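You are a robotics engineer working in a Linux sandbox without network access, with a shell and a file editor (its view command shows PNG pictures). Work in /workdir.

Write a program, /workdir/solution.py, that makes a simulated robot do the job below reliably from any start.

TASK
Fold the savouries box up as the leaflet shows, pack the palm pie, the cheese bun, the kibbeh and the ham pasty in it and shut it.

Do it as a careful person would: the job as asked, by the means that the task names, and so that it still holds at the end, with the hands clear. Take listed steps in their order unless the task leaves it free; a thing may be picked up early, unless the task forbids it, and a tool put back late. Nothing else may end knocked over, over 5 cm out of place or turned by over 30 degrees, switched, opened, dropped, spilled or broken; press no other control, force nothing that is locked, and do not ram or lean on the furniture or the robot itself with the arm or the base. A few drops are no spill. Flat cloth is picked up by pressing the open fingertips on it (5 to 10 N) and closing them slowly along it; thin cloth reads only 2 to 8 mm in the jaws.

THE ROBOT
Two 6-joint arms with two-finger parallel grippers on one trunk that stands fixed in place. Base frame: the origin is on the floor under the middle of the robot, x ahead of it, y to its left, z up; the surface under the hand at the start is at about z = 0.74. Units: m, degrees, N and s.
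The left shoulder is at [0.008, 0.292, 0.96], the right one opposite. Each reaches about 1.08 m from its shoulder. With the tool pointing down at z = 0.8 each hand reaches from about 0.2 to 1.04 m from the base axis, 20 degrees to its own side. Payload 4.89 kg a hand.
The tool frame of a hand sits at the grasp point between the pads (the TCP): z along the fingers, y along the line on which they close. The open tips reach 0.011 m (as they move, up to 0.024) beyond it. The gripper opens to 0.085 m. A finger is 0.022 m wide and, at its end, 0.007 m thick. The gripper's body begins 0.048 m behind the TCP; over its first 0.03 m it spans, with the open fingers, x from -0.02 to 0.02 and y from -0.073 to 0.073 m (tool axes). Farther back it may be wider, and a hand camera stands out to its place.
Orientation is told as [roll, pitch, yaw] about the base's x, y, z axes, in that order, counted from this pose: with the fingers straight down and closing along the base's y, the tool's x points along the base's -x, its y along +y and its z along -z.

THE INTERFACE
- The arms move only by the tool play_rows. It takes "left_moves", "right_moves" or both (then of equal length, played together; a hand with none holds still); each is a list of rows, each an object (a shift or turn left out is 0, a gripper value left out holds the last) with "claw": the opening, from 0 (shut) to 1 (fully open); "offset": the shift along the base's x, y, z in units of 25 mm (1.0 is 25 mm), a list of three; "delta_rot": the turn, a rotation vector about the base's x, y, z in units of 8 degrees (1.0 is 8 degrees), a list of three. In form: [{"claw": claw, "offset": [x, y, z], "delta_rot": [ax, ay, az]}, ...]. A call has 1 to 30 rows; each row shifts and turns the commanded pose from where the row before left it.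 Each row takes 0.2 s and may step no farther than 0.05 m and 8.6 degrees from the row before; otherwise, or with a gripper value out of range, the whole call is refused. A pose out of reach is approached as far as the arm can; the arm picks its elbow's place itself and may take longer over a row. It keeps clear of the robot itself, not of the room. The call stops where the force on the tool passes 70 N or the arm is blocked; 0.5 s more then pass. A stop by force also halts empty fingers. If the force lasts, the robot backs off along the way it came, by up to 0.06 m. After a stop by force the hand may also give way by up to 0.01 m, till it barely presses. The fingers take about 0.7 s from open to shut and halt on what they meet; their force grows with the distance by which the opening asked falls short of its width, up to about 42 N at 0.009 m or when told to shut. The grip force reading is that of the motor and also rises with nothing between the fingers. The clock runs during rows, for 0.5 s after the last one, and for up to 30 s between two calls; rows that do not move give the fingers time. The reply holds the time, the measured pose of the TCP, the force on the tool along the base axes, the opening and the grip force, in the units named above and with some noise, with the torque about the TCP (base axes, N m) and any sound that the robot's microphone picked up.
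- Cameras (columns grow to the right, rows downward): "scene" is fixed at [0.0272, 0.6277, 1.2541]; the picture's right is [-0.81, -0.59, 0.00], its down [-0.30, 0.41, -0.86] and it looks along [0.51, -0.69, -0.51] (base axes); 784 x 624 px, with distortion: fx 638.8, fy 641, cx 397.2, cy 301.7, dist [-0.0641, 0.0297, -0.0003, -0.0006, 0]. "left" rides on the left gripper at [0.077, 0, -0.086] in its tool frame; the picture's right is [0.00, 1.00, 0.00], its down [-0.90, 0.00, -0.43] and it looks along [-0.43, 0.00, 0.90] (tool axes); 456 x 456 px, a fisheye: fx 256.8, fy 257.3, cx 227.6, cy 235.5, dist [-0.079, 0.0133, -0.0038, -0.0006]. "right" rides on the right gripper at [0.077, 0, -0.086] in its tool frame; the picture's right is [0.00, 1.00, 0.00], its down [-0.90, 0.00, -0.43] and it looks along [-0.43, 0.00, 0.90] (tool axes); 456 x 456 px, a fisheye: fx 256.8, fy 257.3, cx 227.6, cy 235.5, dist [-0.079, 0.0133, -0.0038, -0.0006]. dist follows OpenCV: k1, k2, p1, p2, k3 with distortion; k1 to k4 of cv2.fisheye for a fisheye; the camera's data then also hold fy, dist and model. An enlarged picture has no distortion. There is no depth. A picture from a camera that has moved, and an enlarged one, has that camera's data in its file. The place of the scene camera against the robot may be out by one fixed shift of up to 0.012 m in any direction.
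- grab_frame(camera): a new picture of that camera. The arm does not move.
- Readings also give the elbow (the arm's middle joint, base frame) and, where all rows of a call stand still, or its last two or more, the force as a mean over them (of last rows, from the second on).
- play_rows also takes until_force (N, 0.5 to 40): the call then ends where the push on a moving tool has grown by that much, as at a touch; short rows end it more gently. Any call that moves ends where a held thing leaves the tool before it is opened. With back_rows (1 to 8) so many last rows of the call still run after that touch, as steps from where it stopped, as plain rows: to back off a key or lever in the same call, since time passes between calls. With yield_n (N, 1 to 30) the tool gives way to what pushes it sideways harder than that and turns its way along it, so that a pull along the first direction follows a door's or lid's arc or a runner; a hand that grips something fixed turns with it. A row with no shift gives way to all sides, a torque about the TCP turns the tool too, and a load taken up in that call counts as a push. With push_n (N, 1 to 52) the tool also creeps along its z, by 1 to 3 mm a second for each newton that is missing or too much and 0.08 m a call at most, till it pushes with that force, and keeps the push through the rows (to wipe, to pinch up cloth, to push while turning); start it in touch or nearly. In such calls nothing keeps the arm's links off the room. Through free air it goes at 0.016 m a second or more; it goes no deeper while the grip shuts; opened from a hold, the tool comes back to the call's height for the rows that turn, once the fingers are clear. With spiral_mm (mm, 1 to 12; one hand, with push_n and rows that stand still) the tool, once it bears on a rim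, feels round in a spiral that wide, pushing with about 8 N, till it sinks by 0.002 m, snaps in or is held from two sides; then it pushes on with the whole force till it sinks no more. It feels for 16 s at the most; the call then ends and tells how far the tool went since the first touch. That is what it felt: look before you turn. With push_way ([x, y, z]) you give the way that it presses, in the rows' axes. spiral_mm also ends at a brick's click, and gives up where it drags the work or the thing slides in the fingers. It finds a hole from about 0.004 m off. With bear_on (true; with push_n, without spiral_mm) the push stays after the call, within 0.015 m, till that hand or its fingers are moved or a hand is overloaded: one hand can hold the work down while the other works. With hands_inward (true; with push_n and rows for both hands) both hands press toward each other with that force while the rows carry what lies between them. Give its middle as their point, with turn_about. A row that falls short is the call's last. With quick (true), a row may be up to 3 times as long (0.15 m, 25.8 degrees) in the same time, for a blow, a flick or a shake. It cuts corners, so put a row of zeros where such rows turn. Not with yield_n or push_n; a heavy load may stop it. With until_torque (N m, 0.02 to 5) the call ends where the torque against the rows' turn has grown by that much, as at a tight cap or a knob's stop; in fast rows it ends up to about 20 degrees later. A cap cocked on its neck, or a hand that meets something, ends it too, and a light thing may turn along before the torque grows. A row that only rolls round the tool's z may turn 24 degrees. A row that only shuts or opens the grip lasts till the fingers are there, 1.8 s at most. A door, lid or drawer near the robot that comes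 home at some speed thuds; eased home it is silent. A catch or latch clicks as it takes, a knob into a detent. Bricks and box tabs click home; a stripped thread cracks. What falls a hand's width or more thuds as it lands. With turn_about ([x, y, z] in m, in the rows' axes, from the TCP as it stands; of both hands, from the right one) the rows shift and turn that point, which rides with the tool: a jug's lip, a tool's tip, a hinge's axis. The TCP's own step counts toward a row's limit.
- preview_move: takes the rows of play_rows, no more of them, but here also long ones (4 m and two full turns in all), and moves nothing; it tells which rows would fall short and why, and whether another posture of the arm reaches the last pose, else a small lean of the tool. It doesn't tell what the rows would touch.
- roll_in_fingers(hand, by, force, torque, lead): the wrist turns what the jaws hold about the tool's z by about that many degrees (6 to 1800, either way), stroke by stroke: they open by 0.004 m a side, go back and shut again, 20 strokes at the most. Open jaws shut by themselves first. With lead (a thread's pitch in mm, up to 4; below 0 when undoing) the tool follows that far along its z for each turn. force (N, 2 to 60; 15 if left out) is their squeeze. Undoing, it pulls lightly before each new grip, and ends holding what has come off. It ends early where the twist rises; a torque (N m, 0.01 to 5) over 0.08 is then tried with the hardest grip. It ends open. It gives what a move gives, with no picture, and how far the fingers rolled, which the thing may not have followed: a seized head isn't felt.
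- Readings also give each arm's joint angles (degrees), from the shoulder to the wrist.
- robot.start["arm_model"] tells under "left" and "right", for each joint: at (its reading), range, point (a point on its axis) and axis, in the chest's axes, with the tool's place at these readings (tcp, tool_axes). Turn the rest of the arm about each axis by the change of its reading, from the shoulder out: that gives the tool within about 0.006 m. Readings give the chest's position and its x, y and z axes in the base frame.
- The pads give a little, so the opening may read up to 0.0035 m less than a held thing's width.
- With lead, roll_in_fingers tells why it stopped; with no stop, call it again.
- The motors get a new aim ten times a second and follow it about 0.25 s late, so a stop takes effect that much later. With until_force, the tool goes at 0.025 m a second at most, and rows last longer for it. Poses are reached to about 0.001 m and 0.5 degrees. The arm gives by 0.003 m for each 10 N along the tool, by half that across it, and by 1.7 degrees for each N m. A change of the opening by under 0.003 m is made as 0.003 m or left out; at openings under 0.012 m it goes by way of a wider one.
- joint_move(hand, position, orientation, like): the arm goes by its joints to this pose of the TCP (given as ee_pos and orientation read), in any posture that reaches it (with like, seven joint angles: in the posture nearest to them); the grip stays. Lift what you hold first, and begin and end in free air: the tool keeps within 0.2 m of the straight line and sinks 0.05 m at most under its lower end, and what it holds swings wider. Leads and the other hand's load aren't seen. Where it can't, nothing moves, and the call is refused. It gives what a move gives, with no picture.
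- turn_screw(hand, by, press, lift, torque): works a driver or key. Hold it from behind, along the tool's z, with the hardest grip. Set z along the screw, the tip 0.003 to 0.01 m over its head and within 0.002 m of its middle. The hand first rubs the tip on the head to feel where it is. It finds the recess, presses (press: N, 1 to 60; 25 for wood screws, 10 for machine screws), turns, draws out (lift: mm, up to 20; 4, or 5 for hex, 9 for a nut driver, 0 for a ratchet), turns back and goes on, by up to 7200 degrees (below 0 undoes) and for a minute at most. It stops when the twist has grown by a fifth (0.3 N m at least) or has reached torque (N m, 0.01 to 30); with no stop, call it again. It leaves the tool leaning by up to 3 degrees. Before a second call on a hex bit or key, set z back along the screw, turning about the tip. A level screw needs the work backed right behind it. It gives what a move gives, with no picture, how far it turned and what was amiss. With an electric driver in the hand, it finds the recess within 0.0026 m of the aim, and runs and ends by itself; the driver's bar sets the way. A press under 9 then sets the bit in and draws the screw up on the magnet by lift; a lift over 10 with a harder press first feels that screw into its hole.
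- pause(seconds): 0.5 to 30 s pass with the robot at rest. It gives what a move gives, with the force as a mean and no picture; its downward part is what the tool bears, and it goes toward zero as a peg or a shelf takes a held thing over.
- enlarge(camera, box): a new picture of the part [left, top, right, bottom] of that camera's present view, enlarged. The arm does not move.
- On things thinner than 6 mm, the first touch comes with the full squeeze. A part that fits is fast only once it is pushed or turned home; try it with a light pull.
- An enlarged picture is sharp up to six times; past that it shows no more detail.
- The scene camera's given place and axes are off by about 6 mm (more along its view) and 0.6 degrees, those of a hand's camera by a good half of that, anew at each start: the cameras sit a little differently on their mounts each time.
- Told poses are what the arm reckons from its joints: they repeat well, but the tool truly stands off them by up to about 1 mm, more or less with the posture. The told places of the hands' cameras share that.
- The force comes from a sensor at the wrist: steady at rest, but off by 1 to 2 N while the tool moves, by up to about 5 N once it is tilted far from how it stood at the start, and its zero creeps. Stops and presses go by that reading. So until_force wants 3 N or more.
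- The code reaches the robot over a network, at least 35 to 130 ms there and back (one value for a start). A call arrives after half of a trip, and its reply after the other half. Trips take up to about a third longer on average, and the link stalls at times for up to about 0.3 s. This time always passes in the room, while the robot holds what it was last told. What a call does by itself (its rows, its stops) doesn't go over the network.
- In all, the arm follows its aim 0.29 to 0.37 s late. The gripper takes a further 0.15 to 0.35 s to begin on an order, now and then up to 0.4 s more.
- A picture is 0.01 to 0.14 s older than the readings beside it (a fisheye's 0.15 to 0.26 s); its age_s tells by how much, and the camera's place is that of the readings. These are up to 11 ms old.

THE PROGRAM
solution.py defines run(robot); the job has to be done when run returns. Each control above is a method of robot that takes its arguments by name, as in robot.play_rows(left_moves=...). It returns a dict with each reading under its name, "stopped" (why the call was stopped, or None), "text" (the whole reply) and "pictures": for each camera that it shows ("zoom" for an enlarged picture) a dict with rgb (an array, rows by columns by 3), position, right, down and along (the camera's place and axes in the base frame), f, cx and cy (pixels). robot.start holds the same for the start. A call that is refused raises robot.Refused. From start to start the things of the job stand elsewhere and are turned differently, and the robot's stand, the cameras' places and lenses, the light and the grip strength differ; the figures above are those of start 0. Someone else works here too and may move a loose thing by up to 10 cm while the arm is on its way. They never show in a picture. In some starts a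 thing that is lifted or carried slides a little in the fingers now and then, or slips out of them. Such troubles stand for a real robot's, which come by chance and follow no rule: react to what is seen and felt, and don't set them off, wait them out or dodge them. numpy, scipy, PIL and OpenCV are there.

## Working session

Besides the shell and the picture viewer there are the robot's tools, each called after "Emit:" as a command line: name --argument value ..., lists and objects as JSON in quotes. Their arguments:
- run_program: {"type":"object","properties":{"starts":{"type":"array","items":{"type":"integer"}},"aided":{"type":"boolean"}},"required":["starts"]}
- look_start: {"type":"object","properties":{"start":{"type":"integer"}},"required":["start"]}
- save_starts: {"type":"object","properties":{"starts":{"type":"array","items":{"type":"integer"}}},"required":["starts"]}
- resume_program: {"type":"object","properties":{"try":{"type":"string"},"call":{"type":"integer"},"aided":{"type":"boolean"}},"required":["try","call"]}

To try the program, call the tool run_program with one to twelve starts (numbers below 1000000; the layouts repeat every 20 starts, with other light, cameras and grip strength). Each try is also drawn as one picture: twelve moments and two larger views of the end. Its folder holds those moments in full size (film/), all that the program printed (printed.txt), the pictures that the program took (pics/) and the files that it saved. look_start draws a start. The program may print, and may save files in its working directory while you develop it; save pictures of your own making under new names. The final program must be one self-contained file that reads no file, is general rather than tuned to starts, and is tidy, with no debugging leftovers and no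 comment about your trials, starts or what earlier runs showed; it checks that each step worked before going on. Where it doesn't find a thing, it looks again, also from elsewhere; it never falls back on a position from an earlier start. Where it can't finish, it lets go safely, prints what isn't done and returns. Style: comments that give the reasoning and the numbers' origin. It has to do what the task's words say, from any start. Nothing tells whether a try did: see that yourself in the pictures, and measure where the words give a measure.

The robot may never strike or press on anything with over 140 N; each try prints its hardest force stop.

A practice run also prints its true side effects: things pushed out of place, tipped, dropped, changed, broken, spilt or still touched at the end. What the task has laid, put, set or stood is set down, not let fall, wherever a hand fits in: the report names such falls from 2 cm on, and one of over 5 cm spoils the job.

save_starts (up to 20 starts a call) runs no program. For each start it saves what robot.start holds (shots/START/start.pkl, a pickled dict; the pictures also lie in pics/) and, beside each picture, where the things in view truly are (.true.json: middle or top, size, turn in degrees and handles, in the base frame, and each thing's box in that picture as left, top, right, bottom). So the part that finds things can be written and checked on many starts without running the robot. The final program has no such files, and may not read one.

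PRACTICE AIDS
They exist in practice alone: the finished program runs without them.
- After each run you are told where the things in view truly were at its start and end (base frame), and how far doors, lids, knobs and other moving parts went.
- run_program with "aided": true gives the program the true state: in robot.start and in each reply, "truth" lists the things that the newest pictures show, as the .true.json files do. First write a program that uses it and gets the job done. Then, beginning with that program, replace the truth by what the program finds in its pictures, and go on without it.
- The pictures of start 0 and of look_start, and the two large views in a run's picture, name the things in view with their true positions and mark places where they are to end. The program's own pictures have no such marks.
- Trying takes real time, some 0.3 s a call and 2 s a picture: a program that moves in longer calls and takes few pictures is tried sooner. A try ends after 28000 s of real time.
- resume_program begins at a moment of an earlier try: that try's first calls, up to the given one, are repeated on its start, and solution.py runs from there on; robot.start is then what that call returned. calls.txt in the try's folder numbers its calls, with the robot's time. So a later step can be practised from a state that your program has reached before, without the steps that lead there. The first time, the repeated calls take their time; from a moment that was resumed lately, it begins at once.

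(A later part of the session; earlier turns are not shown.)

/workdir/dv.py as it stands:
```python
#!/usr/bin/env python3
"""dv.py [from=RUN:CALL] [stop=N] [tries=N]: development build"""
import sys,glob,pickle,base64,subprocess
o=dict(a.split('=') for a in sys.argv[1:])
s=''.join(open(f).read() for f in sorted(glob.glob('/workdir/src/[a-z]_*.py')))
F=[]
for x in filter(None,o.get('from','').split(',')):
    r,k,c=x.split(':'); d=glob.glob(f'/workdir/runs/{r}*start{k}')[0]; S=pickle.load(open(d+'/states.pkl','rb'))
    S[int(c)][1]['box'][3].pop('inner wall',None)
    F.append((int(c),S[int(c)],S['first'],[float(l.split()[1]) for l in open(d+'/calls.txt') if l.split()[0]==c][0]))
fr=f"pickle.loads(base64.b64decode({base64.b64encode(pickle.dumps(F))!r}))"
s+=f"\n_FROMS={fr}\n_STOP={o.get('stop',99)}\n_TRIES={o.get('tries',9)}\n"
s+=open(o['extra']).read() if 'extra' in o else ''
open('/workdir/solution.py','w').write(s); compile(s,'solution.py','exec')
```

```bash
cd /workdir && ./dv.py && python -c "import ast;ast.parse(open('solution.py').read())" && cat src/z_trace.py
```

```text
# ---- development only
import pickle, base64, sys, time, traceback
from scipy.spatial import cKDTree
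np.set_printoptions(precision=1,suppress=True,linewidth=200)
_L=open('log.txt','w')
def log(*a): _L.write(' '.join(str(x) for x in a)+'\n'); _L.flush()
_print=print
def print(*a): log('>>>',*a); _print(*a)
_N={'front wall':'front wall','wall top':'wall top','inner wall':'inner wall','back wall':'back wall','lid':'lid','flap':'lid flap'}
for _sx,_n in ((-1,'left'),(1,'right')):
    _N['side',_sx]=_n+' side'; _N['wing',_sx]=_n+' lid wing'; _N['ear',_sx,-1]=_n+' front ear'; _N['ear',_sx,1]=_n+' back ear'
_ab=lambda n:''.join(w[0] for w in n.split()).upper() if ' ' in n else n
_f=lambda v,n=1:'('+' '.join(f'{x:.{n}f}' for x in v)+')'
def _cloud(w):
    t=tip_depth(w); h=w/2; P=[]
    def box(x0,x1,y0,y1,z0,z1):
        g=np.meshgrid(*[np.linspace(a,b,2+int((b-a)/12)) for a,b in ((x0,x1),(y0,y1),(z0,z1))]); P.append(np.stack([a.ravel() for a in g],1))
    for b in [(-55,-30,-15,15,-128,-85),(66,100,-15,15,-122,-86),(38,66,-8,8,-132,-108),(-20,20,-42,42,-100,-52)]: box(*b)
    for s in (1,-1):
        n=len(P); box(-11,11,h,h+7,t-38,t); box(-8,8,h+7,h+14,t-42,t-6); box(-14,14,h,h+32,t-58,t-44)
        e=63+w*0.15
        for f in np.linspace(0,1,6): P.append(np.array([[x,(h+32)*(1-f)+e*f,(t-52)*(1-f)+(-72-w*0.3)*f] for x in (-12,12)]))
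        for q in P[n:]: q[:,1]*=s
    a,z=np.meshgrid(np.arange(0,6.28,0.4),np.arange(-290,-99,20)); P.append(np.stack([39*np.cos(a).ravel(),39*np.sin(a).ravel(),z.ravel()],1))
    return np.vstack(P)
class _Spy:
    def __init__(s,robot): s._r=robot; s.T={}; s.fresh=set(); s.calls=_FROM[0] if _FROM else 0; s.shown={}; s.Refused=robot.Refused; s.start=robot.start; s.clock=0; s.note(robot.start)
    def note(s,r):
        s.fresh=set(); s.clock=r.get('clock',s.clock)
        for t in r.get('truth') or []:
            n=t['name'].replace('savouries box ',''); s.T[n]=t; s.fresh.add(n)
    def __getattr__(s,n):
        f=getattr(s._r,n)
        def call(**k):
            s.calls+=1; r=f(**k); s.note(r)
            if n in('play_rows','pause'):
                for l in r['text'].split('\n'):
                    if not l.startswith(('clock','left_','right_','chest','left joints allow','right joints allow','stops so far')) and 'changed by as much' not in l and l.strip() and n!='pause' or 'heard' in l: log('   !',s.calls,l[:170])
            return r
        return call
    def truebox(s):
        PIV={'right side':(81.6,0),'left side':(-81.6,0),'front wall':(0,-81.6),'back wall':(0,81.6)}
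        FLAT={'lid':(0,134.8),'lid flap':(0,288),'right lid wing':(77,211.6),'left lid wing':(-77,211.6),'inner wall':(0,-141.5)}
        if 'savouries box' not in s.T: return None
        b=s.T['savouries box']; A=[(0,0)]; P=[b['centre'][:2]]
        for n,q in PIV.items():
            if n in s.fresh: A.append(q); P.append(s.T[n]['pivot'][:2])
        for n,q in FLAT.items():
            if n in s.fresh and s.T[n]['pivot'][2]<0.7425: A.append(q); P.append(s.T[n]['pivot'][:2])
        A=np.array(A,float)@[1,1j]; P=np.array(P)@[1000,1000j]
        r=np.vdot(A-A.mean(),P-P.mean())+3000*np.exp(1j*np.radians(b['yaw'])); r/=abs(r); c=P.mean()-r*A.mean()
        return Box(c.real,c.imag,np.degrees(np.angle(r)),{k:(s.T[n]['now']+s.T['inner wall']['now'])/2 if k=='wall top' and 'inner wall' in s.T else s.T[n]['now'] for k,n in _N.items() if n in s.T and k!='inner wall'})
    def angles(s):
        return ' '.join(f"{_ab(n)}={t['now']:.0f}" for n,t in sorted(s.T.items()) if 'now' in t and n in s.fresh and abs(t['now']-s.shown.get(n,0))>1.9 and not s.shown.update({n:t['now']}))
_J=[]
def _where():
    out=[]; f=sys._getframe(2)
    while f and f.f_code.co_name not in('work','_work','run'):
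        if f.f_code.co_name not in('move','_move','<lambda>','_see','do','_do'): out.append(f'{f.f_code.co_name}:{f.f_lineno}' if not out else f.f_code.co_name)
        f=f.f_back
    return '<'.join(out[:2])
_amove=Arms.move
def _move(s,ways,frame,**k):
    job=_J[0]; spy=s.robot; tag=_where()
    P={h:s.path(h,ways.get(h) or [Way()],frame) for h in HANDS}; n=max(map(len,P.values())); worst=(99,0)
    for i in range(0,n,2):
        Q=[P[h][min(i,len(P[h])-1)] for h in HANDS]
        if np.linalg.norm(Q[0][0]-Q[1][0])<300:
            C=[_cloud(s.opening(h) if q[2] is None else q[2])@q[1].T+q[0] for h,q in zip(HANDS,Q)]
            worst=min(worst,(cKDTree(C[0]).query(C[1],distance_upper_bound=30)[0].min(),i))
    try: return _amove(s,ways,frame,**k)
    finally:
        b=job.box or WORLD; t=spy.truebox(); o=''
        for h in HANDS:
            F=s.force(h,b)
            if h in ways or np.linalg.norm(F)>6: o+=f" {h[0].upper()}"+_f(s.tip(h,b),0)+(f"F"+_f(F,0) if np.linalg.norm(F)>3 else '')+f"w{s.opening(h):.0f}"+(f"g{s.squeeze(h):.1f}" if s.squeeze(h)>0.4 else '')
        if t and job.box:
            d=b.to_box(t.origin)
            if max(abs(d[0]),abs(d[1]),abs(wrap(t.yaw-b.yaw))*2)>2: o+=' |box'+_f([d[0],d[1],wrap(t.yaw-b.yaw)])
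            if spy.T['savouries box']['tilt']: o+=f" tilt {spy.T['savouries box']['tilt']}"
        log(f"#{spy.calls} {spy.clock:.0f}s {tag}{o}",spy.angles(),f'HANDS {worst[0]:.0f}@{worst[1]}/{n}' if worst[0]<14 else '')
Arms.move=_move
_fit=fit_box; _F=[]
def fit_box(box,views,*a,**k):
    fit=_fit(box,views,*a,**k); _F.append((fit,share_on_bare(fit.box,views[1:]))); return fit
_jsee=Job.see; _SEEN=[]
def _see(s,*a,**k):
    del _F[:]; t0=time.process_time(); before=s.box; ok=False
    try: r=_jsee(s,*a,**k); ok=True; return r
    finally:
        t=s.robot.truebox(); o=''
        if t:
            d=t.to_box(s.box.origin); o='err'+_f([d[0],d[1],wrap(s.box.yaw-t.yaw)])+' '+' '.join(f"{_ab(_N[n])}={s.bend(n):.0f}/{v:.0f}" for n,v in t.bend.items() if abs(s.bend(n)-v)>3.5 and n not in s.firm)
        else: o=_f([s.box.x,s.box.y,s.box.yaw])+' '+' '.join(f"{_ab(_N[n])}={v:.0f}" for n,v in s.box.bend.items() if abs(before.bend.get(n,0)-v)>3)
        log(f"  see#{s.robot.calls}",'' if ok else 'FAILED',' '.join(f"[e{f.edges} d{max(f.doubt['x'],f.doubt['y']):.1f} b{b:.3f}]" for f,b in _F[1::2]),o,f'{time.process_time()-t0:.1f}s',s.robot.angles())
        _SEEN.append(dict(call=s.robot.calls,before=_plain(before),args=a,after=_plain(s.box),true=_plain(t),firm=set(s.firm),mounts=s.mounts,room=_room(s.room)))
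        pickle.dump(_SEEN,open('seen.pkl','wb'))
Job.see=_see
_settle=Arms.settle
def _st(s,seconds=0.5):
    _settle(s,seconds); n=sys._getframe(1).f_code.co_name
    if n in('close_gently','lower_round'): h=_J[0].packer; log(f'      {n} asked {s.widths[h] or 0:.1f} -> {s.opening(h):.1f} g{s.squeeze(h):.1f} Fz{s.force(h,WORLD)[2]:.1f} z{s.tip(h,WORLD)[2]:.1f}')
Arms.settle=_st
_trim=Arms.trim_aims
def _tr(s):
    b=dict(s.aims); _trim(s)
    for h in HANDS:
        if b[h] is not s.aims[h]: log('      trim',h,s.aims[h][0]-b[h][0],f'{np.linalg.norm(s.aims[h][1]-b[h][1])*40.5:.1f}deg')
Arms.trim_aims=_tr
_ff=find_food
def find_food(view,food,foot,*a,**k):
    p=_ff(view,food,foot,*a,**k); spy=_J[0].robot; t=spy.T.get(food.name); o=''
    if p and t: o='err'+_f([*(p.origin[:2]-np.array(t['centre'][:2])*1000),0 if food.round else wrap(2*(p.yaw-t['yaw']))/2])
    if t: o+=' true in box'+_f(_J[0].box.to_box(np.array(t['centre'])*1000),0)+f" tilt {t['tilt']}"
    log(f"  food#{spy.calls}",food.name,f'foot {foot}',_f([p.x,p.y,p.yaw],0) if p else None,o); return p
_plain=lambda b:b and (b.x,b.y,b.yaw,dict(b.bend))
_room=lambda r:(r.edges,_plain(r.tray),_plain(r.leaflet))
def _state(j): return dict(box=_plain(j.box),hands=j.hands,firm=set(j.firm),holding=j.holding and _HOLDS.index(j.holding),mounts=j.mounts,room=_room(j.room),aims=dict(j.arms.aims),widths=dict(j.arms.widths))
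def _restore(j,d):
    j.box=Box(*d['box']); j.hands=d['hands']; j.firm=set(d['firm']); j.holding=None if d['holding'] is None else _HOLDS[d['holding']]; j.mounts=d['mounts']
    j.room.edges=d['room'][0]; j.room.tray=Box(*d['room'][1]); j.room.leaflet=Box(*d['room'][2]); j.arms.aims=dict(d['aims']); j.arms.widths=dict(d['widths'])
_STATES={}; _HOLDS=[*SIDE_HOLDS.values(),BACK_HOLD,LID_HOLD,BASE_HOLD]
_jinit=Job.__init__
def _init(s,robot): _jinit(s,robot); _J[:]=[s]
Job.__init__=_init
_jsurvey=Job.survey
def _survey(s):
    if _FROM: _restore(s,_FROM[2])
    else: _jsurvey(s)
    _STATES['first']=_state(s); t=s.robot.truebox()
    log('survey',_f([s.box.x,s.box.y,s.box.yaw]),s.hands,'err'+_f([*t.to_box(s.box.origin)[:2],wrap(s.box.yaw-t.yaw)]) if t else '')
Job.survey=_survey
_jwork=Job.work
def _work(s,steps):
    total=len(steps)
    for i,st in enumerate(steps):
        def _do(i=i,do=st.do,name=st.name):
            if i==_STOP: log('STOP'); raise SystemExit

            do(); _STATES[s.robot.calls]=(i+1,_state(s)); pickle.dump(_STATES,open('states.pkl','wb'))
            log(f'== DONE {i} {name} at call {s.robot.calls}, {s.robot.clock:.0f}s')
        st.do=_do
    if _FROM: _restore(s,_FROM[1][1]); del steps[:_FROM[1][0]]
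    _jwork(s,steps)
Job.work=_work
_jback=Job.back_off
def _back(s):
    _jback(s)
    if s.attempt>=_TRIES: log('GIVE UP'); raise SystemExit
Job.back_off=_back
_bp=best_place
def best_place(room,box,needs):
    t0=time.process_time(); g=_bp(room,box,needs); m=[round(n.margin(room,g,vec(g.x,g.y,g.yaw)[None])[0]) for n in needs[:-4]]; log('  plan',_f([box.x,box.y,box.yaw],0),'->',_f([g.x,g.y,g.yaw],0),m,f'{time.process_time()-t0:.1f}s'); return g
_run=run
def run(robot):
    global _FROM
    c=robot.start['clock']; _FROM=min(_FROMS,key=lambda f:abs(f[3]-c)) if c>1 else None
    try: _run(_Spy(robot))
    except SystemExit: pass
    except Exception: log(traceback.format_exc()); raise
```

Emit:
run_program --starts '[30,36,45,38,51,40,41,42]' --aided true

```text
start 30: the program ran to its end; ended at 633 s after 364 calls; force stops 0; side effects: none; picture: runs/058_start30/film.png
truly, at the start (base frame, m): savouries box middle [0.465, 0.171, 0.741], turned 17.0 degrees; palm pie middle [0.348, -0.313, 0.758], turned -56.0 degrees; savouries box inside top [0.465, 0.173, 0.743], turned 17.0 degrees; cheese bun middle [0.395, -0.382, 0.758], turned -56.0 degrees; kibbeh middle [0.417, -0.266, 0.758], turned 24.0 degrees; ham pasty middle [0.464, -0.334, 0.755], turned 44.0 degrees; savouries box right front ear middle [0.6, 0.101, 0.741], turned to -0.0 degrees (shut 90.0, open 0.0); savouries box front wall middle [0.497, 0.068, 0.741], turned to -0.0 degrees (shut 90.0, open 0.0); savouries box leaflet middle [0.767, 0.099, 0.873], turned -96.0 degrees; savouries box right side middle [0.569, 0.203, 0.741], turned to -0.0 degrees (shut 90.0, open 0.0); savouries box wall top middle [0.506, 0.039, 0.741], turned to -0.0 degrees (shut 90.0, open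 0.0); savouries box inner wall middle [0.515, 0.011, 0.741], turned to -0.0 degrees (shut 90.0, open 0.0); savouries box left front ear middle [0.394, 0.037, 0.741], turned to -0.0 degrees (shut 90.0, open 0.0); savouries box right back ear middle [0.537, 0.306, 0.741], turned to 0.0 degrees (shut 90.0, open 0.0); savouries box left side middle [0.362, 0.139, 0.741], turned to -0.0 degrees (shut 90.0, open 0.0); savouries box back wall middle [0.433, 0.275, 0.741], turned to -0.0 degrees (shut 90.0, open 0.0)
truly, at the end (base frame, m): savouries box wall top middle [0.433, 0.012, 0.795], turned to 87.0 degrees (shut 90.0, open 0.0); savouries box front wall middle [0.432, 0.009, 0.768], turned to 89.5 degrees (shut 90.0, open 0.0); savouries box lid flap middle [0.435, 0.02, 0.772], turned to 87.2 degrees (shut 90.0, open 0.0); savouries box inner wall middle [0.434, 0.016, 0.769], turned to 92.2 degrees (shut 90.0, open 0.0); savouries box lid middle [0.455, 0.095, 0.794], turned to 92.6 degrees (shut 90.0, open 0.0); savouries box left lid wing middle [0.384, 0.11, 0.774], turned to 102.1 degrees (shut 90.0, open 0.0); savouries box left side middle [0.374, 0.109, 0.768], turned to 89.3 degrees (shut 90.0, open 0.0); savouries box right side middle [0.532, 0.068, 0.768], turned to 89.3 degrees (shut 90.0, open 0.0); savouries box back wall middle [0.474, 0.168, 0.768], turned to 87.7 degrees (shut 90.0, open 0.0); small baking tray middle [0.406, -0.324, 0.744], turned -56.0 degrees; savouries box leaflet middle [0.767, 0.099, 0.873], turned -96.0 degrees
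truly, parts that move: savouries box right front ear turns from 90 (shut) to 0 (open) degrees: -0 at the start, -0.6 to 157 on the way, 89.6 at the end; savouries box front wall turns from 90 (shut) to 0 (open) degrees: -0 at the start, -0 to 120.4 on the way, 89.5 at the end; savouries box right side turns from 90 (shut) to 0 (open) degrees: -0 at the start, -0 to 109 on the way, 89.3 at the end; savouries box wall top turns from 90 (shut) to 0 (open) degrees: -0 at the start, -0 to 87.6 on the way, 87 at the end; savouries box inner wall turns from 90 (shut) to 0 (open) degrees: -0 at the start, -0 to 116.8 on the way, 92.2 at the end; savouries box left front ear turns from 90 (shut) to 0 (open) degrees: -0 at the start, -0.5 to 157 on the way, 89.6 at the end; savouries box right back ear turns from 90 (shut) to 0 (open) degrees: 0 at the start, -0.6 to 112.8 on the way, 89.5 at the end; savouries box left side turns from 90 (shut) to 0 (open) degrees: -0 at the start, -0 to 107.1 on the way, 89.3 at the end
The box is folded, packed and shut.

start 36: the program ran to its end; ended at 592 s after 337 calls; force stops 0; side effects: none; picture: runs/058_start36/film.png
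truly, at the start (base frame, m): savouries box middle [0.541, 0.089, 0.741], turned -10.0 degrees; palm pie middle [0.636, -0.38, 0.758], turned 88.0 degrees; savouries box inside top [0.541, 0.09, 0.743], turned -10.0 degrees; cheese bun middle [0.64, -0.296, 0.758], turned 88.0 degrees; kibbeh middle [0.552, -0.376, 0.758], turned 168.0 degrees; ham pasty middle [0.556, -0.293, 0.755], turned -172.0 degrees; small baking tray middle [0.596, -0.336, 0.744], turned 88.0 degrees; savouries box front wall middle [0.523, -0.018, 0.741], turned to -0.0 degrees (shut 90.0, open 0.0); savouries box wall top middle [0.518, -0.048, 0.741], turned to -0.0 degrees (shut 90.0, open 0.0); savouries box right front ear middle [0.629, -0.036, 0.741], turned to -0.0 degrees (shut 90.0, open 0.0); savouries box right side middle [0.647, 0.07, 0.741], turned to -0.0 degrees (shut 90.0, open 0.0); savouries box inner wall middle [0.513, -0.077, 0.741], turned to -0.0 degrees (shut 90.0, open 0.0); savouries box left front ear middle [0.416, 0.001, 0.741], turned to -0.0 degrees (shut 90.0, open 0.0); savouries box left side middle [0.434, 0.107, 0.741], turned to -0.0 degrees (shut 90.0, open 0.0); savouries box back wall middle [0.559, 0.195, 0.741], turned to -0.0 degrees (shut 90.0, open 0.0); savouries box right back ear middle [0.665, 0.177, 0.741], turned to 0.0 degrees (shut 90.0, open 0.0)
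truly, at the end (base frame, m): savouries box wall top middle [0.529, 0.013, 0.795], turned to 82.0 degrees (shut 90.0, open 0.0); savouries box front wall middle [0.529, 0.009, 0.768], turned to 89.5 degrees (shut 90.0, open 0.0); savouries box lid flap middle [0.531, 0.021, 0.772], turned to 87.3 degrees (shut 90.0, open 0.0); savouries box lid middle [0.544, 0.097, 0.794], turned to 92.4 degrees (shut 90.0, open 0.0); savouries box left lid wing middle [0.47, 0.107, 0.774], turned to 96.5 degrees (shut 90.0, open 0.0); savouries box left side middle [0.462, 0.104, 0.768], turned to 89.3 degrees (shut 90.0, open 0.0); savouries box right side middle [0.623, 0.076, 0.768], turned to 89.3 degrees (shut 90.0, open 0.0); savouries box back wall middle [0.557, 0.172, 0.768], turned to 87.7 degrees (shut 90.0, open 0.0); small baking tray middle [0.596, -0.336, 0.744], turned 88.0 degrees; savouries box leaflet middle [0.948, 0.005, 0.873], turned -80.0 degrees
truly, parts that move: savouries box front wall turns from 90 (shut) to 0 (open) degrees: -0 at the start, -0 to 121.1 on the way, 89.5 at the end; savouries box wall top turns from 90 (shut) to 0 (open) degrees: -0 at the start, -0 to 82.1 on the way, 82 at the end; savouries box right front ear turns from 90 (shut) to 0 (open) degrees: -0 at the start, -0.6 to 157.3 on the way, 89.6 at the end; savouries box right side turns from 90 (shut) to 0 (open) degrees: -0 at the start, -0 to 109.1 on the way, 89.3 at the end; savouries box inner wall turns from 90 (shut) to 0 (open) degrees: -0 at the start, -0 to 116.3 on the way, 97.1 at the end; savouries box left front ear turns from 90 (shut) to 0 (open) degrees: -0 at the start, -1.4 to 157.4 on the way, 89.6 at the end; savouries box left side turns from 90 (shut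) to 0 (open) degrees: -0 at the start, -0 to 109.5 on the way, 89.3 at the end; savouries box back wall turns from 90 (shut) to 0 (open) degrees: -0 at the start, -0.2 to 90.5 on the way, 87.7 at the end
The box is folded, packed and shut.

start 45: the program ran to its end; ended at 624 s after 354 calls; force stops 0; side effects: none; picture: runs/058_start45/film.png
truly, at the start (base frame, m): savouries box middle [0.464, 0.3, 0.741], turned 7.0 degrees; palm pie middle [0.504, -0.085, 0.758], turned 132.0 degrees; savouries box inside top [0.464, 0.302, 0.743], turned 7.0 degrees; cheese bun middle [0.449, -0.022, 0.758], turned 132.0 degrees; kibbeh middle [0.441, -0.141, 0.758], turned -148.0 degrees; ham pasty middle [0.386, -0.079, 0.755], turned -128.0 degrees; savouries box right side middle [0.571, 0.313, 0.741], turned to -0.0 degrees (shut 90.0, open 0.0); savouries box right back ear middle [0.558, 0.42, 0.741], turned to 0.0 degrees (shut 90.0, open 0.0); small baking tray middle [0.445, -0.082, 0.744], turned 132.0 degrees; savouries box back wall middle [0.451, 0.407, 0.741], turned to -0.0 degrees (shut 90.0, open 0.0); savouries box right front ear middle [0.585, 0.207, 0.741], turned to -0.0 degrees (shut 90.0, open 0.0); savouries box right lid wing middle [0.534, 0.525, 0.741], turned to 0.0 degrees (shut 90.0, open 0.0); savouries box front wall middle [0.478, 0.193, 0.741], turned to -0.0 degrees (shut 90.0, open 0.0); savouries box lid middle [0.438, 0.51, 0.741], turned to 0.0 degrees (shut 90.0, open 0.0); savouries box wall top middle [0.481, 0.163, 0.741], turned to -0.0 degrees (shut 90.0, open 0.0); savouries box left side middle [0.357, 0.287, 0.741], turned to -0.0 degrees (shut 90.0, open 0.0)
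truly, at the end (base frame, m): savouries box wall top middle [0.5, 0.191, 0.794], turned to 90.9 degrees (shut 90.0, open 0.0); savouries box front wall middle [0.499, 0.188, 0.768], turned to 89.5 degrees (shut 90.0, open 0.0); savouries box lid flap middle [0.501, 0.199, 0.772], turned to 87.2 degrees (shut 90.0, open 0.0); savouries box inner wall middle [0.5, 0.195, 0.768], turned to 88.3 degrees (shut 90.0, open 0.0); savouries box lid middle [0.51, 0.276, 0.794], turned to 92.5 degrees (shut 90.0, open 0.0); savouries box left lid wing middle [0.436, 0.282, 0.774], turned to 96.5 degrees (shut 90.0, open 0.0); savouries box right side middle [0.591, 0.259, 0.768], turned to 89.3 degrees (shut 90.0, open 0.0); savouries box left side middle [0.428, 0.279, 0.768], turned to 89.3 degrees (shut 90.0, open 0.0); savouries box back wall middle [0.52, 0.351, 0.768], turned to 87.6 degrees (shut 90.0, open 0.0); small baking tray middle [0.445, -0.082, 0.744], turned 132.0 degrees; savouries box leaflet middle [0.814, 0.15, 0.873], turned -82.0 degrees
truly, parts that move: savouries box right side turns from 90 (shut) to 0 (open) degrees: -0 at the start, -0 to 109.6 on the way, 89.3 at the end; savouries box right back ear turns from 90 (shut) to 0 (open) degrees: 0 at the start, -0.5 to 112.5 on the way, 89.5 at the end; savouries box back wall turns from 90 (shut) to 0 (open) degrees: -0 at the start, -0.2 to 90.5 on the way, 87.6 at the end; savouries box right front ear turns from 90 (shut) to 0 (open) degrees: -0 at the start, -0.5 to 155.5 on the way, 89.6 at the end; savouries box right lid wing turns from 90 (shut) to 0 (open) degrees: 0 at the start, 0 to 171.6 on the way, 96.2 at the end; savouries box front wall turns from 90 (shut) to 0 (open) degrees: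 -0 at the start, -0 to 117.1 on the way, 89.5 at the end; savouries box lid turns from 90 (shut) to 0 (open) degrees: 0 at the start, 0 to 92.5 on the way, 92.5 at the end; savouries box wall top turns from 90 (shut) to 0 (open) degrees: -0 at the start, -0 to 91 on the way, 90.9 at the end
The box is folded, packed and shut.

start 38: the program ran to its end; ended at 651 s after 368 calls; force stops 0; side effects: none; picture: runs/058_start38/film.png
truly, at the start (base frame, m): savouries box middle [0.595, 0.204, 0.741], turned 62.0 degrees; palm pie middle [0.806, -0.083, 0.758], turned -175.0 degrees; savouries box inside top [0.593, 0.204, 0.743], turned 62.0 degrees; cheese bun middle [0.723, -0.09, 0.758], turned -175.0 degrees; kibbeh middle [0.813, -0.167, 0.758], turned -95.0 degrees; ham pasty middle [0.73, -0.174, 0.755], turned -75.0 degrees; small baking tray middle [0.768, -0.129, 0.744], turned -175.0 degrees; savouries box back wall middle [0.5, 0.255, 0.741], turned to -0.0 degrees (shut 90.0, open 0.0); savouries box left side middle [0.543, 0.109, 0.741], turned to -0.0 degrees (shut 90.0, open 0.0); savouries box right side middle [0.646, 0.299, 0.741], turned to -0.0 degrees (shut 90.0, open 0.0); savouries box left back ear middle [0.449, 0.16, 0.741], turned to 0.0 degrees (shut 90.0, open 0.0); savouries box right back ear middle [0.552, 0.35, 0.741], turned to 0.0 degrees (shut 90.0, open 0.0); savouries box front wall middle [0.69, 0.152, 0.741], turned to -0.0 degrees (shut 90.0, open 0.0); savouries box wall top middle [0.716, 0.138, 0.741], turned to 0.0 degrees (shut 90.0, open 0.0); savouries box left front ear middle [0.638, 0.057, 0.741], turned to -0.0 degrees (shut 90.0, open 0.0); savouries box lid middle [0.409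, 0.304, 0.741], turned to -0.0 degrees (shut 90.0, open 0.0)
truly, at the end (base frame, m): savouries box middle [0.523, 0.162, 0.741], turned -9.0 degrees; savouries box wall top middle [0.511, 0.085, 0.794], turned to 91.2 degrees (shut 90.0, open 0.0); savouries box front wall middle [0.51, 0.082, 0.768], turned to 89.5 degrees (shut 90.0, open 0.0); savouries box inner wall middle [0.512, 0.089, 0.768], turned to 88.1 degrees (shut 90.0, open 0.0); savouries box lid flap middle [0.512, 0.093, 0.77], turned to 86.6 degrees (shut 90.0, open 0.0); savouries box lid middle [0.524, 0.169, 0.793], turned to 93.2 degrees (shut 90.0, open 0.0); savouries box left lid wing middle [0.45, 0.178, 0.773], turned to 96.5 degrees (shut 90.0, open 0.0); savouries box left side middle [0.442, 0.175, 0.768], turned to 89.4 degrees (shut 90.0, open 0.0); savouries box right side middle [0.604, 0.15, 0.768], turned to 89.4 degrees (shut 90.0, open 0.0); savouries box back wall middle [0.536, 0.244, 0.768], turned to 87.7 degrees (shut 90.0, open 0.0); savouries box left back ear middle [0.483, 0.248, 0.768], turned to 89.5 degrees (shut 90.0, open 0.0); small baking tray middle [0.769, -0.128, 0.744], turned -175.0 degrees
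truly, parts that move: savouries box back wall turns from 90 (shut) to 0 (open) degrees: -0 at the start, -0.9 to 90.5 on the way, 87.7 at the end; savouries box left side turns from 90 (shut) to 0 (open) degrees: -0 at the start, -0 to 109 on the way, 89.4 at the end; savouries box right side turns from 90 (shut) to 0 (open) degrees: -0 at the start, -0 to 109.2 on the way, 89.4 at the end; savouries box left back ear turns from 90 (shut) to 0 (open) degrees: 0 at the start, -0.5 to 90 on the way, 89.5 at the end; savouries box right back ear turns from 90 (shut) to 0 (open) degrees: 0 at the start, -0.7 to 111.3 on the way, 89.5 at the end; savouries box front wall turns from 90 (shut) to 0 (open) degrees: -0 at the start, -0 to 121.4 on the way, 89.5 at the end; savouries box wall top turns from 90 (shut) to 0 (open) degrees: 0 at the start, 0 to 91.4 on the way, 91.2 at the end; savouries box left front ear turns from 90 (shut) to 0 (open) degrees: -0 at the start, -0.5 to 157.7 on the way, 89.6 at the end
The box is folded, packed and shut.

start 51: the program ran to its end; ended at 668 s after 362 calls; force stops 0; side effects: none; picture: runs/058_start51/film.png
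truly, at the start (base frame, m): savouries box middle [0.42, 0.319, 0.741], turned -175.0 degrees; palm pie middle [0.461, -0.141, 0.758], turned -132.0 degrees; savouries box inside top [0.42, 0.317, 0.743], turned -175.0 degrees; cheese bun middle [0.405, -0.203, 0.758], turned -132.0 degrees; kibbeh middle [0.524, -0.197, 0.758], turned -52.0 degrees; ham pasty middle [0.469, -0.259, 0.755], turned -32.0 degrees; savouries box left back ear middle [0.537, 0.222, 0.741], turned to 0.0 degrees (shut 90.0, open 0.0); savouries box left lid wing middle [0.537, 0.114, 0.741], turned to 0.0 degrees (shut 90.0, open 0.0); savouries box leaflet middle [0.724, 0.373, 0.873], turned -87.0 degrees; savouries box back wall middle [0.43, 0.211, 0.741], turned to -0.0 degrees (shut 90.0, open 0.0); savouries box left side middle [0.527, 0.329, 0.741], turned to -0.0 degrees (shut 90.0, open 0.0); savouries box lid middle [0.44, 0.108, 0.741], turned to 0.0 degrees (shut 90.0, open 0.0); small baking tray middle [0.465, -0.201, 0.744], turned -132.0 degrees; savouries box lid flap middle [0.449, 0.01, 0.741], turned to 0.0 degrees (shut 90.0, open 0.0); savouries box left front ear middle [0.517, 0.436, 0.741], turned to -0.0 degrees (shut 90.0, open 0.0); savouries box right lid wing middle [0.343, 0.096, 0.741], turned to 0.0 degrees (shut 90.0, open 0.0)
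truly, at the end (base frame, m): savouries box middle [0.379, 0.272, 0.741], turned -179.0 degrees; savouries box wall top middle [0.377, 0.351, 0.795], turned to 87.6 degrees (shut 90.0, open 0.0); savouries box front wall middle [0.377, 0.354, 0.768], turned to 89.5 degrees (shut 90.0, open 0.0); savouries box lid flap middle [0.377, 0.343, 0.772], turned to 87.1 degrees (shut 90.0, open 0.0); savouries box inner wall middle [0.377, 0.347, 0.769], turned to 91.7 degrees (shut 90.0, open 0.0); savouries box lid middle [0.379, 0.265, 0.794], turned to 92.6 degrees (shut 90.0, open 0.0); savouries box right lid wing middle [0.304, 0.267, 0.774], turned to 96.1 degrees (shut 90.0, open 0.0); savouries box left side middle [0.46, 0.274, 0.768], turned to 89.3 degrees (shut 90.0, open 0.0); savouries box right side middle [0.297, 0.271, 0.768], turned to 89.3 degrees (shut 90.0, open 0.0); savouries box back wall middle [0.38, 0.19, 0.768], turned to 87.7 degrees (shut 90.0, open 0.0); small baking tray middle [0.465, -0.201, 0.744], turned -132.0 degrees; savouries box leaflet middle [0.724, 0.373, 0.873], turned -87.0 degrees
truly, parts that move: savouries box left back ear turns from 90 (shut) to 0 (open) degrees: 0 at the start, -0.6 to 111.6 on the way, 89.5 at the end; savouries box left lid wing turns from 90 (shut) to 0 (open) degrees: 0 at the start, 0 to 172 on the way, 102.1 at the end; savouries box back wall turns from 90 (shut) to 0 (open) degrees: -0 at the start, -1.6 to 90.5 on the way, 87.7 at the end; savouries box left side turns from 90 (shut) to 0 (open) degrees: -0 at the start, -0 to 107.9 on the way, 89.3 at the end; savouries box lid turns from 90 (shut) to 0 (open) degrees: 0 at the start, 0 to 92.6 on the way, 92.6 at the end; savouries box lid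 flap turns from 90 (shut) to 0 (open) degrees: 0 at the start, 0 to 96.8 on the way, 87.1 at the end; savouries box left front ear turns from 90 (shut) to 0 (open) degrees: -0 at the start, -0.6 to 157.7 on the way, 89.6 at the end; savouries box right lid wing turns from 90 (shut) to 0 (open) degrees: 0 at the start, -0.1 to 171.2 on the way, 96.1 at the end
The box is folded, packed and shut.

start 40: the program ran to its end; ended at 624 s after 351 calls; force stops 0; side effects: none; picture: runs/058_start40/film.png
truly, at the start (base frame, m): savouries box middle [0.471, -0.036, 0.741], turned 25.0 degrees; palm pie middle [0.383, -0.283, 0.758], turned -98.0 degrees; savouries box inside top [0.47, -0.034, 0.743], turned 25.0 degrees; cheese bun middle [0.372, -0.365, 0.758], turned -98.0 degrees; kibbeh middle [0.466, -0.294, 0.758], turned -18.0 degrees; ham pasty middle [0.455, -0.376, 0.755], turned 2.0 degrees; savouries box right side middle [0.569, 0.01, 0.741], turned to -0.0 degrees (shut 90.0, open 0.0); savouries box right front ear middle [0.614, -0.087, 0.741], turned to -0.0 degrees (shut 90.0, open 0.0); savouries box right back ear middle [0.523, 0.108, 0.741], turned to 0.0 degrees (shut 90.0, open 0.0); savouries box front wall middle [0.517, -0.134, 0.741], turned to -0.0 degrees (shut 90.0, open 0.0); savouries box wall top middle [0.53, -0.161, 0.741], turned to -0.0 degrees (shut 90.0, open 0.0); savouries box leaflet middle [0.808, -0.028, 0.873], turned -94.0 degrees; savouries box back wall middle [0.425, 0.062, 0.741], turned to -0.0 degrees (shut 90.0, open 0.0); savouries box inner wall middle [0.542, -0.187, 0.741], turned to -0.0 degrees (shut 90.0, open 0.0); savouries box left side middle [0.373, -0.082, 0.741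], turned to -0.0 degrees (shut 90.0, open 0.0); savouries box left front ear middle [0.419, -0.179, 0.741], turned to -0.0 degrees (shut 90.0, open 0.0)
truly, at the end (base frame, m): savouries box wall top middle [0.481, -0.124, 0.795], turned to 88.8 degrees (shut 90.0, open 0.0); savouries box front wall middle [0.481, -0.127, 0.768], turned to 89.5 degrees (shut 90.0, open 0.0); savouries box lid flap middle [0.481, -0.115, 0.771], turned to 87.0 degrees (shut 90.0, open 0.0); savouries box inner wall middle [0.481, -0.12, 0.768], turned to 90.4 degrees (shut 90.0, open 0.0); savouries box lid middle [0.481, -0.038, 0.794], turned to 92.8 degrees (shut 90.0, open 0.0); savouries box left lid wing middle [0.406, -0.041, 0.774], turned to 96.6 degrees (shut 90.0, open 0.0); savouries box right side middle [0.563, -0.045, 0.768], turned to 89.3 degrees (shut 90.0, open 0.0); savouries box left side middle [0.399, -0.045, 0.768], turned to 89.6 degrees (shut 90.0, open 0.0); savouries box back wall middle [0.481, 0.038, 0.768], turned to 87.7 degrees (shut 90.0, open 0.0); small baking tray middle [0.419, -0.33, 0.744], turned -98.0 degrees; savouries box leaflet middle [0.808, -0.028, 0.873], turned -94.0 degrees
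truly, parts that move: savouries box right side turns from 90 (shut) to 0 (open) degrees: -0 at the start, -0 to 109.5 on the way, 89.3 at the end; savouries box right front ear turns from 90 (shut) to 0 (open) degrees: -0 at the start, -0.6 to 156.9 on the way, 89.6 at the end; savouries box right back ear turns from 90 (shut) to 0 (open) degrees: 0 at the start, -0.6 to 114.4 on the way, 89.5 at the end; savouries box front wall turns from 90 (shut) to 0 (open) degrees: -0 at the start, -0 to 118.1 on the way, 89.5 at the end; savouries box wall top turns from 90 (shut) to 0 (open) degrees: -0 at the start, -0 to 90 on the way, 88.8 at the end; savouries box back wall turns from 90 (shut) to 0 (open) degrees: -0 at the start, -1.2 to 90.5 on the way, 87.7 at the end; savouries box inner wall turns from 90 (shut) to 0 (open) degrees: -0 at the start, -0 to 114 on the way, 90.4 at the end; savouries box left side turns from 90 (shut) to 0 (open) degrees: -0 at the start, -0 to 108.6 on the way, 89.6 at the end
pack the cheese bun: the cheese bun slipped out
The box is folded, packed and shut.

start 41: the program ran to its end; ended at 625 s after 360 calls; force stops 0; side effects: none; picture: runs/058_start41/film.png
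truly, at the start (base frame, m): savouries box middle [0.422, 0.183, 0.741], turned -4.0 degrees; palm pie middle [0.463, -0.228, 0.758], turned 45.0 degrees; savouries box inside top [0.422, 0.185, 0.743], turned -4.0 degrees; cheese bun middle [0.523, -0.17, 0.758], turned 45.0 degrees; kibbeh middle [0.404, -0.169, 0.758], turned 125.0 degrees; ham pasty middle [0.464, -0.11, 0.755], turned 145.0 degrees; savouries box leaflet middle [0.73, 0.177, 0.873], turned -88.0 degrees; savouries box right side middle [0.53, 0.177, 0.741], turned to -0.0 degrees (shut 90.0, open 0.0); savouries box right back ear middle [0.537, 0.284, 0.741], turned to 0.0 degrees (shut 90.0, open 0.0); savouries box right front ear middle [0.523, 0.069, 0.741], turned to -0.0 degrees (shut 90.0, open 0.0); savouries box back wall middle [0.429, 0.291, 0.741], turned to -0.0 degrees (shut 90.0, open 0.0); savouries box front wall middle [0.416, 0.075, 0.741], turned to -0.0 degrees (shut 90.0, open 0.0); savouries box right lid wing middle [0.533, 0.392, 0.741], turned to 0.0 degrees (shut 90.0, open 0.0); savouries box wall top middle [0.414, 0.045, 0.741], turned to -0.0 degrees (shut 90.0, open 0.0); savouries box lid middle [0.435, 0.394, 0.741], turned to 0.0 degrees (shut 90.0, open 0.0); savouries box inner wall middle [0.412, 0.016, 0.741], turned to -0.0 degrees (shut 90.0, open 0.0)
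truly, at the end (base frame, m): savouries box wall top middle [0.476, 0.144, 0.795], turned to 89.0 degrees (shut 90.0, open 0.0); savouries box front wall middle [0.476, 0.141, 0.768], turned to 89.5 degrees (shut 90.0, open 0.0); savouries box lid flap middle [0.477, 0.153, 0.772], turned to 87.3 degrees (shut 90.0, open 0.0); savouries box lid middle [0.483, 0.23, 0.794], turned to 92.4 degrees (shut 90.0, open 0.0); savouries box left lid wing middle [0.408, 0.232, 0.774], turned to 96.6 degrees (shut 90.0, open 0.0); savouries box left side middle [0.401, 0.229, 0.768], turned to 89.3 degrees (shut 90.0, open 0.0); savouries box right side middle [0.564, 0.216, 0.768], turned to 89.3 degrees (shut 90.0, open 0.0); savouries box back wall middle [0.489, 0.305, 0.768], turned to 87.6 degrees (shut 90.0, open 0.0); savouries box leaflet middle [0.733, 0.177, 0.873], turned -88.0 degrees; small baking tray middle [0.464, -0.169, 0.744], turned 45.0 degrees
truly, parts that move: savouries box right side turns from 90 (shut) to 0 (open) degrees: -0 at the start, -0 to 110 on the way, 89.3 at the end; savouries box right back ear turns from 90 (shut) to 0 (open) degrees: 0 at the start, -0.5 to 109.2 on the way, 89.5 at the end; savouries box right front ear turns from 90 (shut) to 0 (open) degrees: -0 at the start, -0.5 to 156.6 on the way, 89.6 at the end; savouries box back wall turns from 90 (shut) to 0 (open) degrees: -0 at the start, -0.6 to 90.5 on the way, 87.6 at the end; savouries box front wall turns from 90 (shut) to 0 (open) degrees: -0 at the start, -0 to 118.2 on the way, 89.5 at the end; savouries box right lid wing turns from 90 (shut) to 0 (open) degrees: 0 at the start, 0 to 172 on the way, 96.6 at the end; savouries box wall top turns from 90 (shut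) to 0 (open) degrees: -0 at the start, -0 to 90.3 on the way, 89 at the end; savouries box lid turns from 90 (shut) to 0 (open) degrees: 0 at the start, 0 to 92.4 on the way, 92.4 at the end
The box is folded, packed and shut.

start 42: the program ran to its end; ended at 674 s after 387 calls; force stops 0; side effects: none; picture: runs/058_start42/film.png
truly, at the start (base frame, m): savouries box middle [0.436, 0.221, 0.741], turned -7.0 degrees; palm pie middle [0.511, -0.176, 0.758], turned 117.0 degrees; savouries box inside top [0.436, 0.223, 0.743], turned -7.0 degrees; cheese bun middle [0.474, -0.101, 0.758], turned 117.0 degrees; kibbeh middle [0.436, -0.214, 0.758], turned -163.0 degrees; ham pasty middle [0.399, -0.139, 0.755], turned -143.0 degrees; savouries box leaflet middle [0.743, 0.182, 0.873], turned -92.0 degrees; savouries box right side middle [0.544, 0.208, 0.741], turned to -0.0 degrees (shut 90.0, open 0.0); savouries box right front ear middle [0.531, 0.101, 0.741], turned to -0.0 degrees (shut 90.0, open 0.0); savouries box right back ear middle [0.556, 0.315, 0.741], turned to 0.0 degrees (shut 90.0, open 0.0); savouries box front wall middle [0.423, 0.113, 0.741], turned to -0.0 degrees (shut 90.0, open 0.0); savouries box back wall middle [0.449, 0.328, 0.741], turned to -0.0 degrees (shut 90.0, open 0.0); savouries box wall top middle [0.42, 0.084, 0.741], turned to -0.0 degrees (shut 90.0, open 0.0); savouries box inner wall middle [0.416, 0.055, 0.741], turned to -0.0 degrees (shut 90.0, open 0.0); small baking tray middle [0.455, -0.157, 0.744], turned 117.0 degrees; savouries box right lid wing middle [0.558, 0.422, 0.741], turned to 0.0 degrees (shut 90.0, open 0.0)
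truly, at the end (base frame, m): savouries box middle [0.483, 0.212, 0.741], turned -5.0 degrees; savouries box wall top middle [0.476, 0.134, 0.795], turned to 86.8 degrees (shut 90.0, open 0.0); savouries box front wall middle [0.475, 0.131, 0.768], turned to 89.5 degrees (shut 90.0, open 0.0); savouries box lid flap middle [0.476, 0.142, 0.772], turned to 87.3 degrees (shut 90.0, open 0.0); savouries box inner wall middle [0.476, 0.138, 0.769], turned to 92.4 degrees (shut 90.0, open 0.0); savouries box lid middle [0.483, 0.219, 0.794], turned to 92.5 degrees (shut 90.0, open 0.0); savouries box left lid wing middle [0.409, 0.223, 0.774], turned to 96.7 degrees (shut 90.0, open 0.0); savouries box right side middle [0.564, 0.205, 0.768], turned to 89.3 degrees (shut 90.0, open 0.0); savouries box left side middle [0.401, 0.22, 0.768], turned to 89.3 degrees (shut 90.0, open 0.0); savouries box back wall middle [0.49, 0.295, 0.768], turned to 87.7 degrees (shut 90.0, open 0.0); small baking tray middle [0.455, -0.157, 0.744], turned 117.0 degrees; savouries box leaflet middle [0.743, 0.182, 0.873], turned -92.0 degrees
truly, parts that move: savouries box right side turns from 90 (shut) to 0 (open) degrees: -0 at the start, -0 to 108.2 on the way, 89.3 at the end; savouries box right front ear turns from 90 (shut) to 0 (open) degrees: -0 at the start, -0.5 to 154.8 on the way, 89.6 at the end; savouries box right back ear turns from 90 (shut) to 0 (open) degrees: 0 at the start, -0.5 to 109 on the way, 89.5 at the end; savouries box front wall turns from 90 (shut) to 0 (open) degrees: -0 at the start, -0 to 116 on the way, 89.5 at the end; savouries box back wall turns from 90 (shut) to 0 (open) degrees: -0 at the start, -0.4 to 90.5 on the way, 87.7 at the end; savouries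 box wall top turns from 90 (shut) to 0 (open) degrees: -0 at the start, -0 to 86.9 on the way, 86.8 at the end; savouries box inner wall turns from 90 (shut) to 0 (open) degrees: -0 at the start, -0 to 115.1 on the way, 92.4 at the end; savouries box right lid wing turns from 90 (shut) to 0 (open) degrees: 0 at the start, 0 to 172 on the way, 102.2 at the end
The box is folded, packed and shut.
```

```bash
cd /workdir && cp -r src src_058 && ./sm 058 && grep -n "trim\|bite\|>>>" runs/058_start*/log.txt | cut -c1-220 | head -60
```

```text
30: 0@34 1@42 (450 90 -15) 2@80 3@105 4@141 5@167 6@175 7@182 8@213 9@242 10@271 11@303 12@336 13@364 <The box is folded, packed and shut.> 
36: 0@34 1@42 2@54 3@79 4@113 5@133 6@141 7@148 8@179 9@209 10@240 11@271 12@309 13@337 <The box is folded, packed and shut.> 
38: 0@34 (520 165 -10) 1@68 2@80 3@105 4@140 5@160 6@168 7@175 8@206 9@236 10@270 11@307 12@339 13@368 <The box is folded, packed and shut.> 
40: 0@34 1@42 2@54 3@79 4@114 5@134 6@142 7@149 8@180 (480 -45 0) 9@221 <pack the cheese bun: the cheese bun slipped out> 10@265 11@293 12@323 13@351 <The box is folded, packed and shut.> 
41: 0@34 (520 405 -5) 1@68 2@80 (480 225 -5) 3@118 4@152 5@172 6@180 7@187 8@218 9@246 10@276 11@304 12@332 13@360 <The box is folded, packed and shut.> 
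42: 0@34 (480 165 0) 1@67 2@79 3@104 (480 210 -5) 4@164 5@184 6@198 7@205 8@236 9@267 10@297 11@327 12@359 13@387 <The box is folded, packed and shut.> 
45: 0@36 (510 270 -5) 1@69 2@81 3@106 4@140 5@160 6@168 7@175 8@206 9@234 10@264 11@294 12@326 13@354 <The box is folded, packed and shut.> 
51: 0@34 (430 195 -205) 1@42 2@54 (400 120 -215) (400 120 -215) 3@92 (408 131 -214) 4@126 (380 270 -180) 5@165 6@174 7@181 8@212 9@241 10@272 11@303 12@334 13@362 <The box is folded, packed and shut.> 
runs/058_start30/log.txt:42:      trim left [ 0.6 -1.   1.2] 0.1deg
runs/058_start30/log.txt:49:      trim right [ 0.5  1.5 -1.1] 0.2deg
runs/058_start30/log.txt:62:      trim right [ 0.1 -2.1 -0.5] 0.3deg
runs/058_start30/log.txt:85:      trim left [ 1.3 -0.  -0.8] 0.2deg
runs/058_start30/log.txt:110:      trim left [-1.9  0.5  0.1] 0.2deg
runs/058_start30/log.txt:156:      trim right [-0.1 -1.6 -0.2] 0.1deg
runs/058_start30/log.txt:211:      trim right [1.5 0.3 0.4] 0.2deg
runs/058_start30/log.txt:242:>>> The box is folded, packed and shut.
runs/058_start36/log.txt:43:      trim right [ 0.5  1.7 -1. ] 0.1deg
runs/058_start36/log.txt:47:      trim left [-1.1 -1.3  0.4] 0.1deg
runs/058_start36/log.txt:61:      trim right [-0.8  1.1 -0.9] 0.1deg
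runs/058_start36/log.txt:84:      trim left [-0.6 -0.2 -1.8] 0.2deg
runs/058_start36/log.txt:93:      trim left [-1.3 -0.   0.9] 0.3deg
runs/058_start36/log.txt:102:      trim left [ 0.2  1.1 -1.5] 0.6deg
runs/058_start36/log.txt:129:      trim right [ 1.6 -0.4 -0.1] 0.3deg
runs/058_start36/log.txt:184:      trim right [0.3 1.5 0.1] 0.2deg
runs/058_start36/log.txt:229:      trim right [-0.2  1.3  1.3] 0.1deg
runs/058_start36/log.txt:232:>>> The box is folded, packed and shut.
runs/058_start38/log.txt:23:      trim left [ 1.4 -0.8 -0.9] 0.1deg
runs/058_start38/log.txt:43:      trim left [ 1.8  0.8 -0.4] 0.3deg
runs/058_start38/log.txt:50:      trim right [ 1.3  0.8 -0.9] 0.2deg
runs/058_start38/log.txt:63:      trim right [1.9 1.1 0.9] 0.2deg
runs/058_start38/log.txt:99:      trim left [-1.7  0.  -0.5] 0.1deg
runs/058_start38/log.txt:112:      trim left [ 1.   1.2 -0.5] 0.2deg
runs/058_start38/log.txt:204:      trim right [ 0.  -1.5  0.5] 0.2deg
runs/058_start38/log.txt:250:>>> The box is folded, packed and shut.
runs/058_start40/log.txt:36:      trim right [ 0.1  0.9 -1.2] 0.3deg
runs/058_start40/log.txt:57:      trim left [-0.7  0.7 -1.2] 0.3deg
runs/058_start40/log.txt:91:      trim left [-0.8 -1.4 -0.1] 0.3deg
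runs/058_start40/log.txt:101:      trim right [ 0.4 -0.2 -1.5] 0.4deg
runs/058_start40/log.txt:108:      trim right [-1.1 -1.   0.3] 0.2deg
runs/058_start40/log.txt:149:>>> pack the cheese bun: the cheese bun slipped out
runs/058_start40/log.txt:234:>>> The box is folded, packed and shut.
runs/058_start41/log.txt:23:      trim left [-0.  -1.5 -0.3] 0.3deg
runs/058_start41/log.txt:24:      trim right [1.  1.3 0.1] 0.2deg
runs/058_start41/log.txt:59:      trim right [-1.6 -0.8 -1. ] 0.4deg
runs/058_start41/log.txt:70:      trim right [ 0.9  1.7 -0.1] 0.2deg
runs/058_start41/log.txt:117:      trim left [-0.1 -1.3 -0.9] 0.2deg
runs/058_start41/log.txt:135:      trim right [ 0.2  1.  -1.4] 0.2deg
runs/058_start41/log.txt:171:      trim right [0.5 1.3 1.2] 0.2deg
runs/058_start41/log.txt:224:      trim right [0.7 1.6 0. ] 0.1deg
runs/058_start41/log.txt:239:>>> The box is folded, packed and shut.
runs/058_start42/log.txt:50:      trim right [-0.7  1.4 -1.4] 0.1deg
runs/058_start42/log.txt:60:      trim left [-2.1 -0.1 -0.1] 0.2deg
runs/058_start42/log.txt:67:      trim right [-0.1 -1.3 -0.9] 0.2deg
runs/058_start42/log.txt:86:      trim right [-1.6  1.   0.8] 0.5deg
runs/058_start42/log.txt:126:      trim right [ 1.   1.  -0.7] 0.5deg
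runs/058_start42/log.txt:151:      trim right [-1.6  0.4  0.8] 0.5deg
runs/058_start42/log.txt:207:      trim right [-2.2 -0.7  0. ] 0.4deg
runs/058_start42/log.txt:234:      trim right [-1.  -1.1  0.7] 0.1deg
runs/058_start42/log.txt:242:      trim left [ 1.   1.1 -0.3] 0.4deg
runs/058_start42/log.txt:257:>>> The box is folded, packed and shut.
runs/058_start45/log.txt:7:      trim left [ 1.3 -1.5 -0.1] 0.3deg
runs/058_start45/log.txt:44:      trim left [ 1.5 -0.9  0.1] 0.4deg
runs/058_start45/log.txt:51:      trim right [-0.3  0.5 -1.7] 0.2deg
runs/058_start45/log.txt:106:      trim left [ 1.  -1.1 -0.4] 0.3deg
runs/058_start45/log.txt:111:      trim left [-0.3  1.4 -0.6] 0.2deg
runs/058_start45/log.txt:129:      trim right [ 1.4 -0.2 -0.7] 0.1deg
runs/058_start45/log.txt:165:      trim right [ 0.7 -0.6  1.3] 0.1deg
runs/058_start45/log.txt:208:      trim right [-1.6  1.6  0.1] 0.3deg
```

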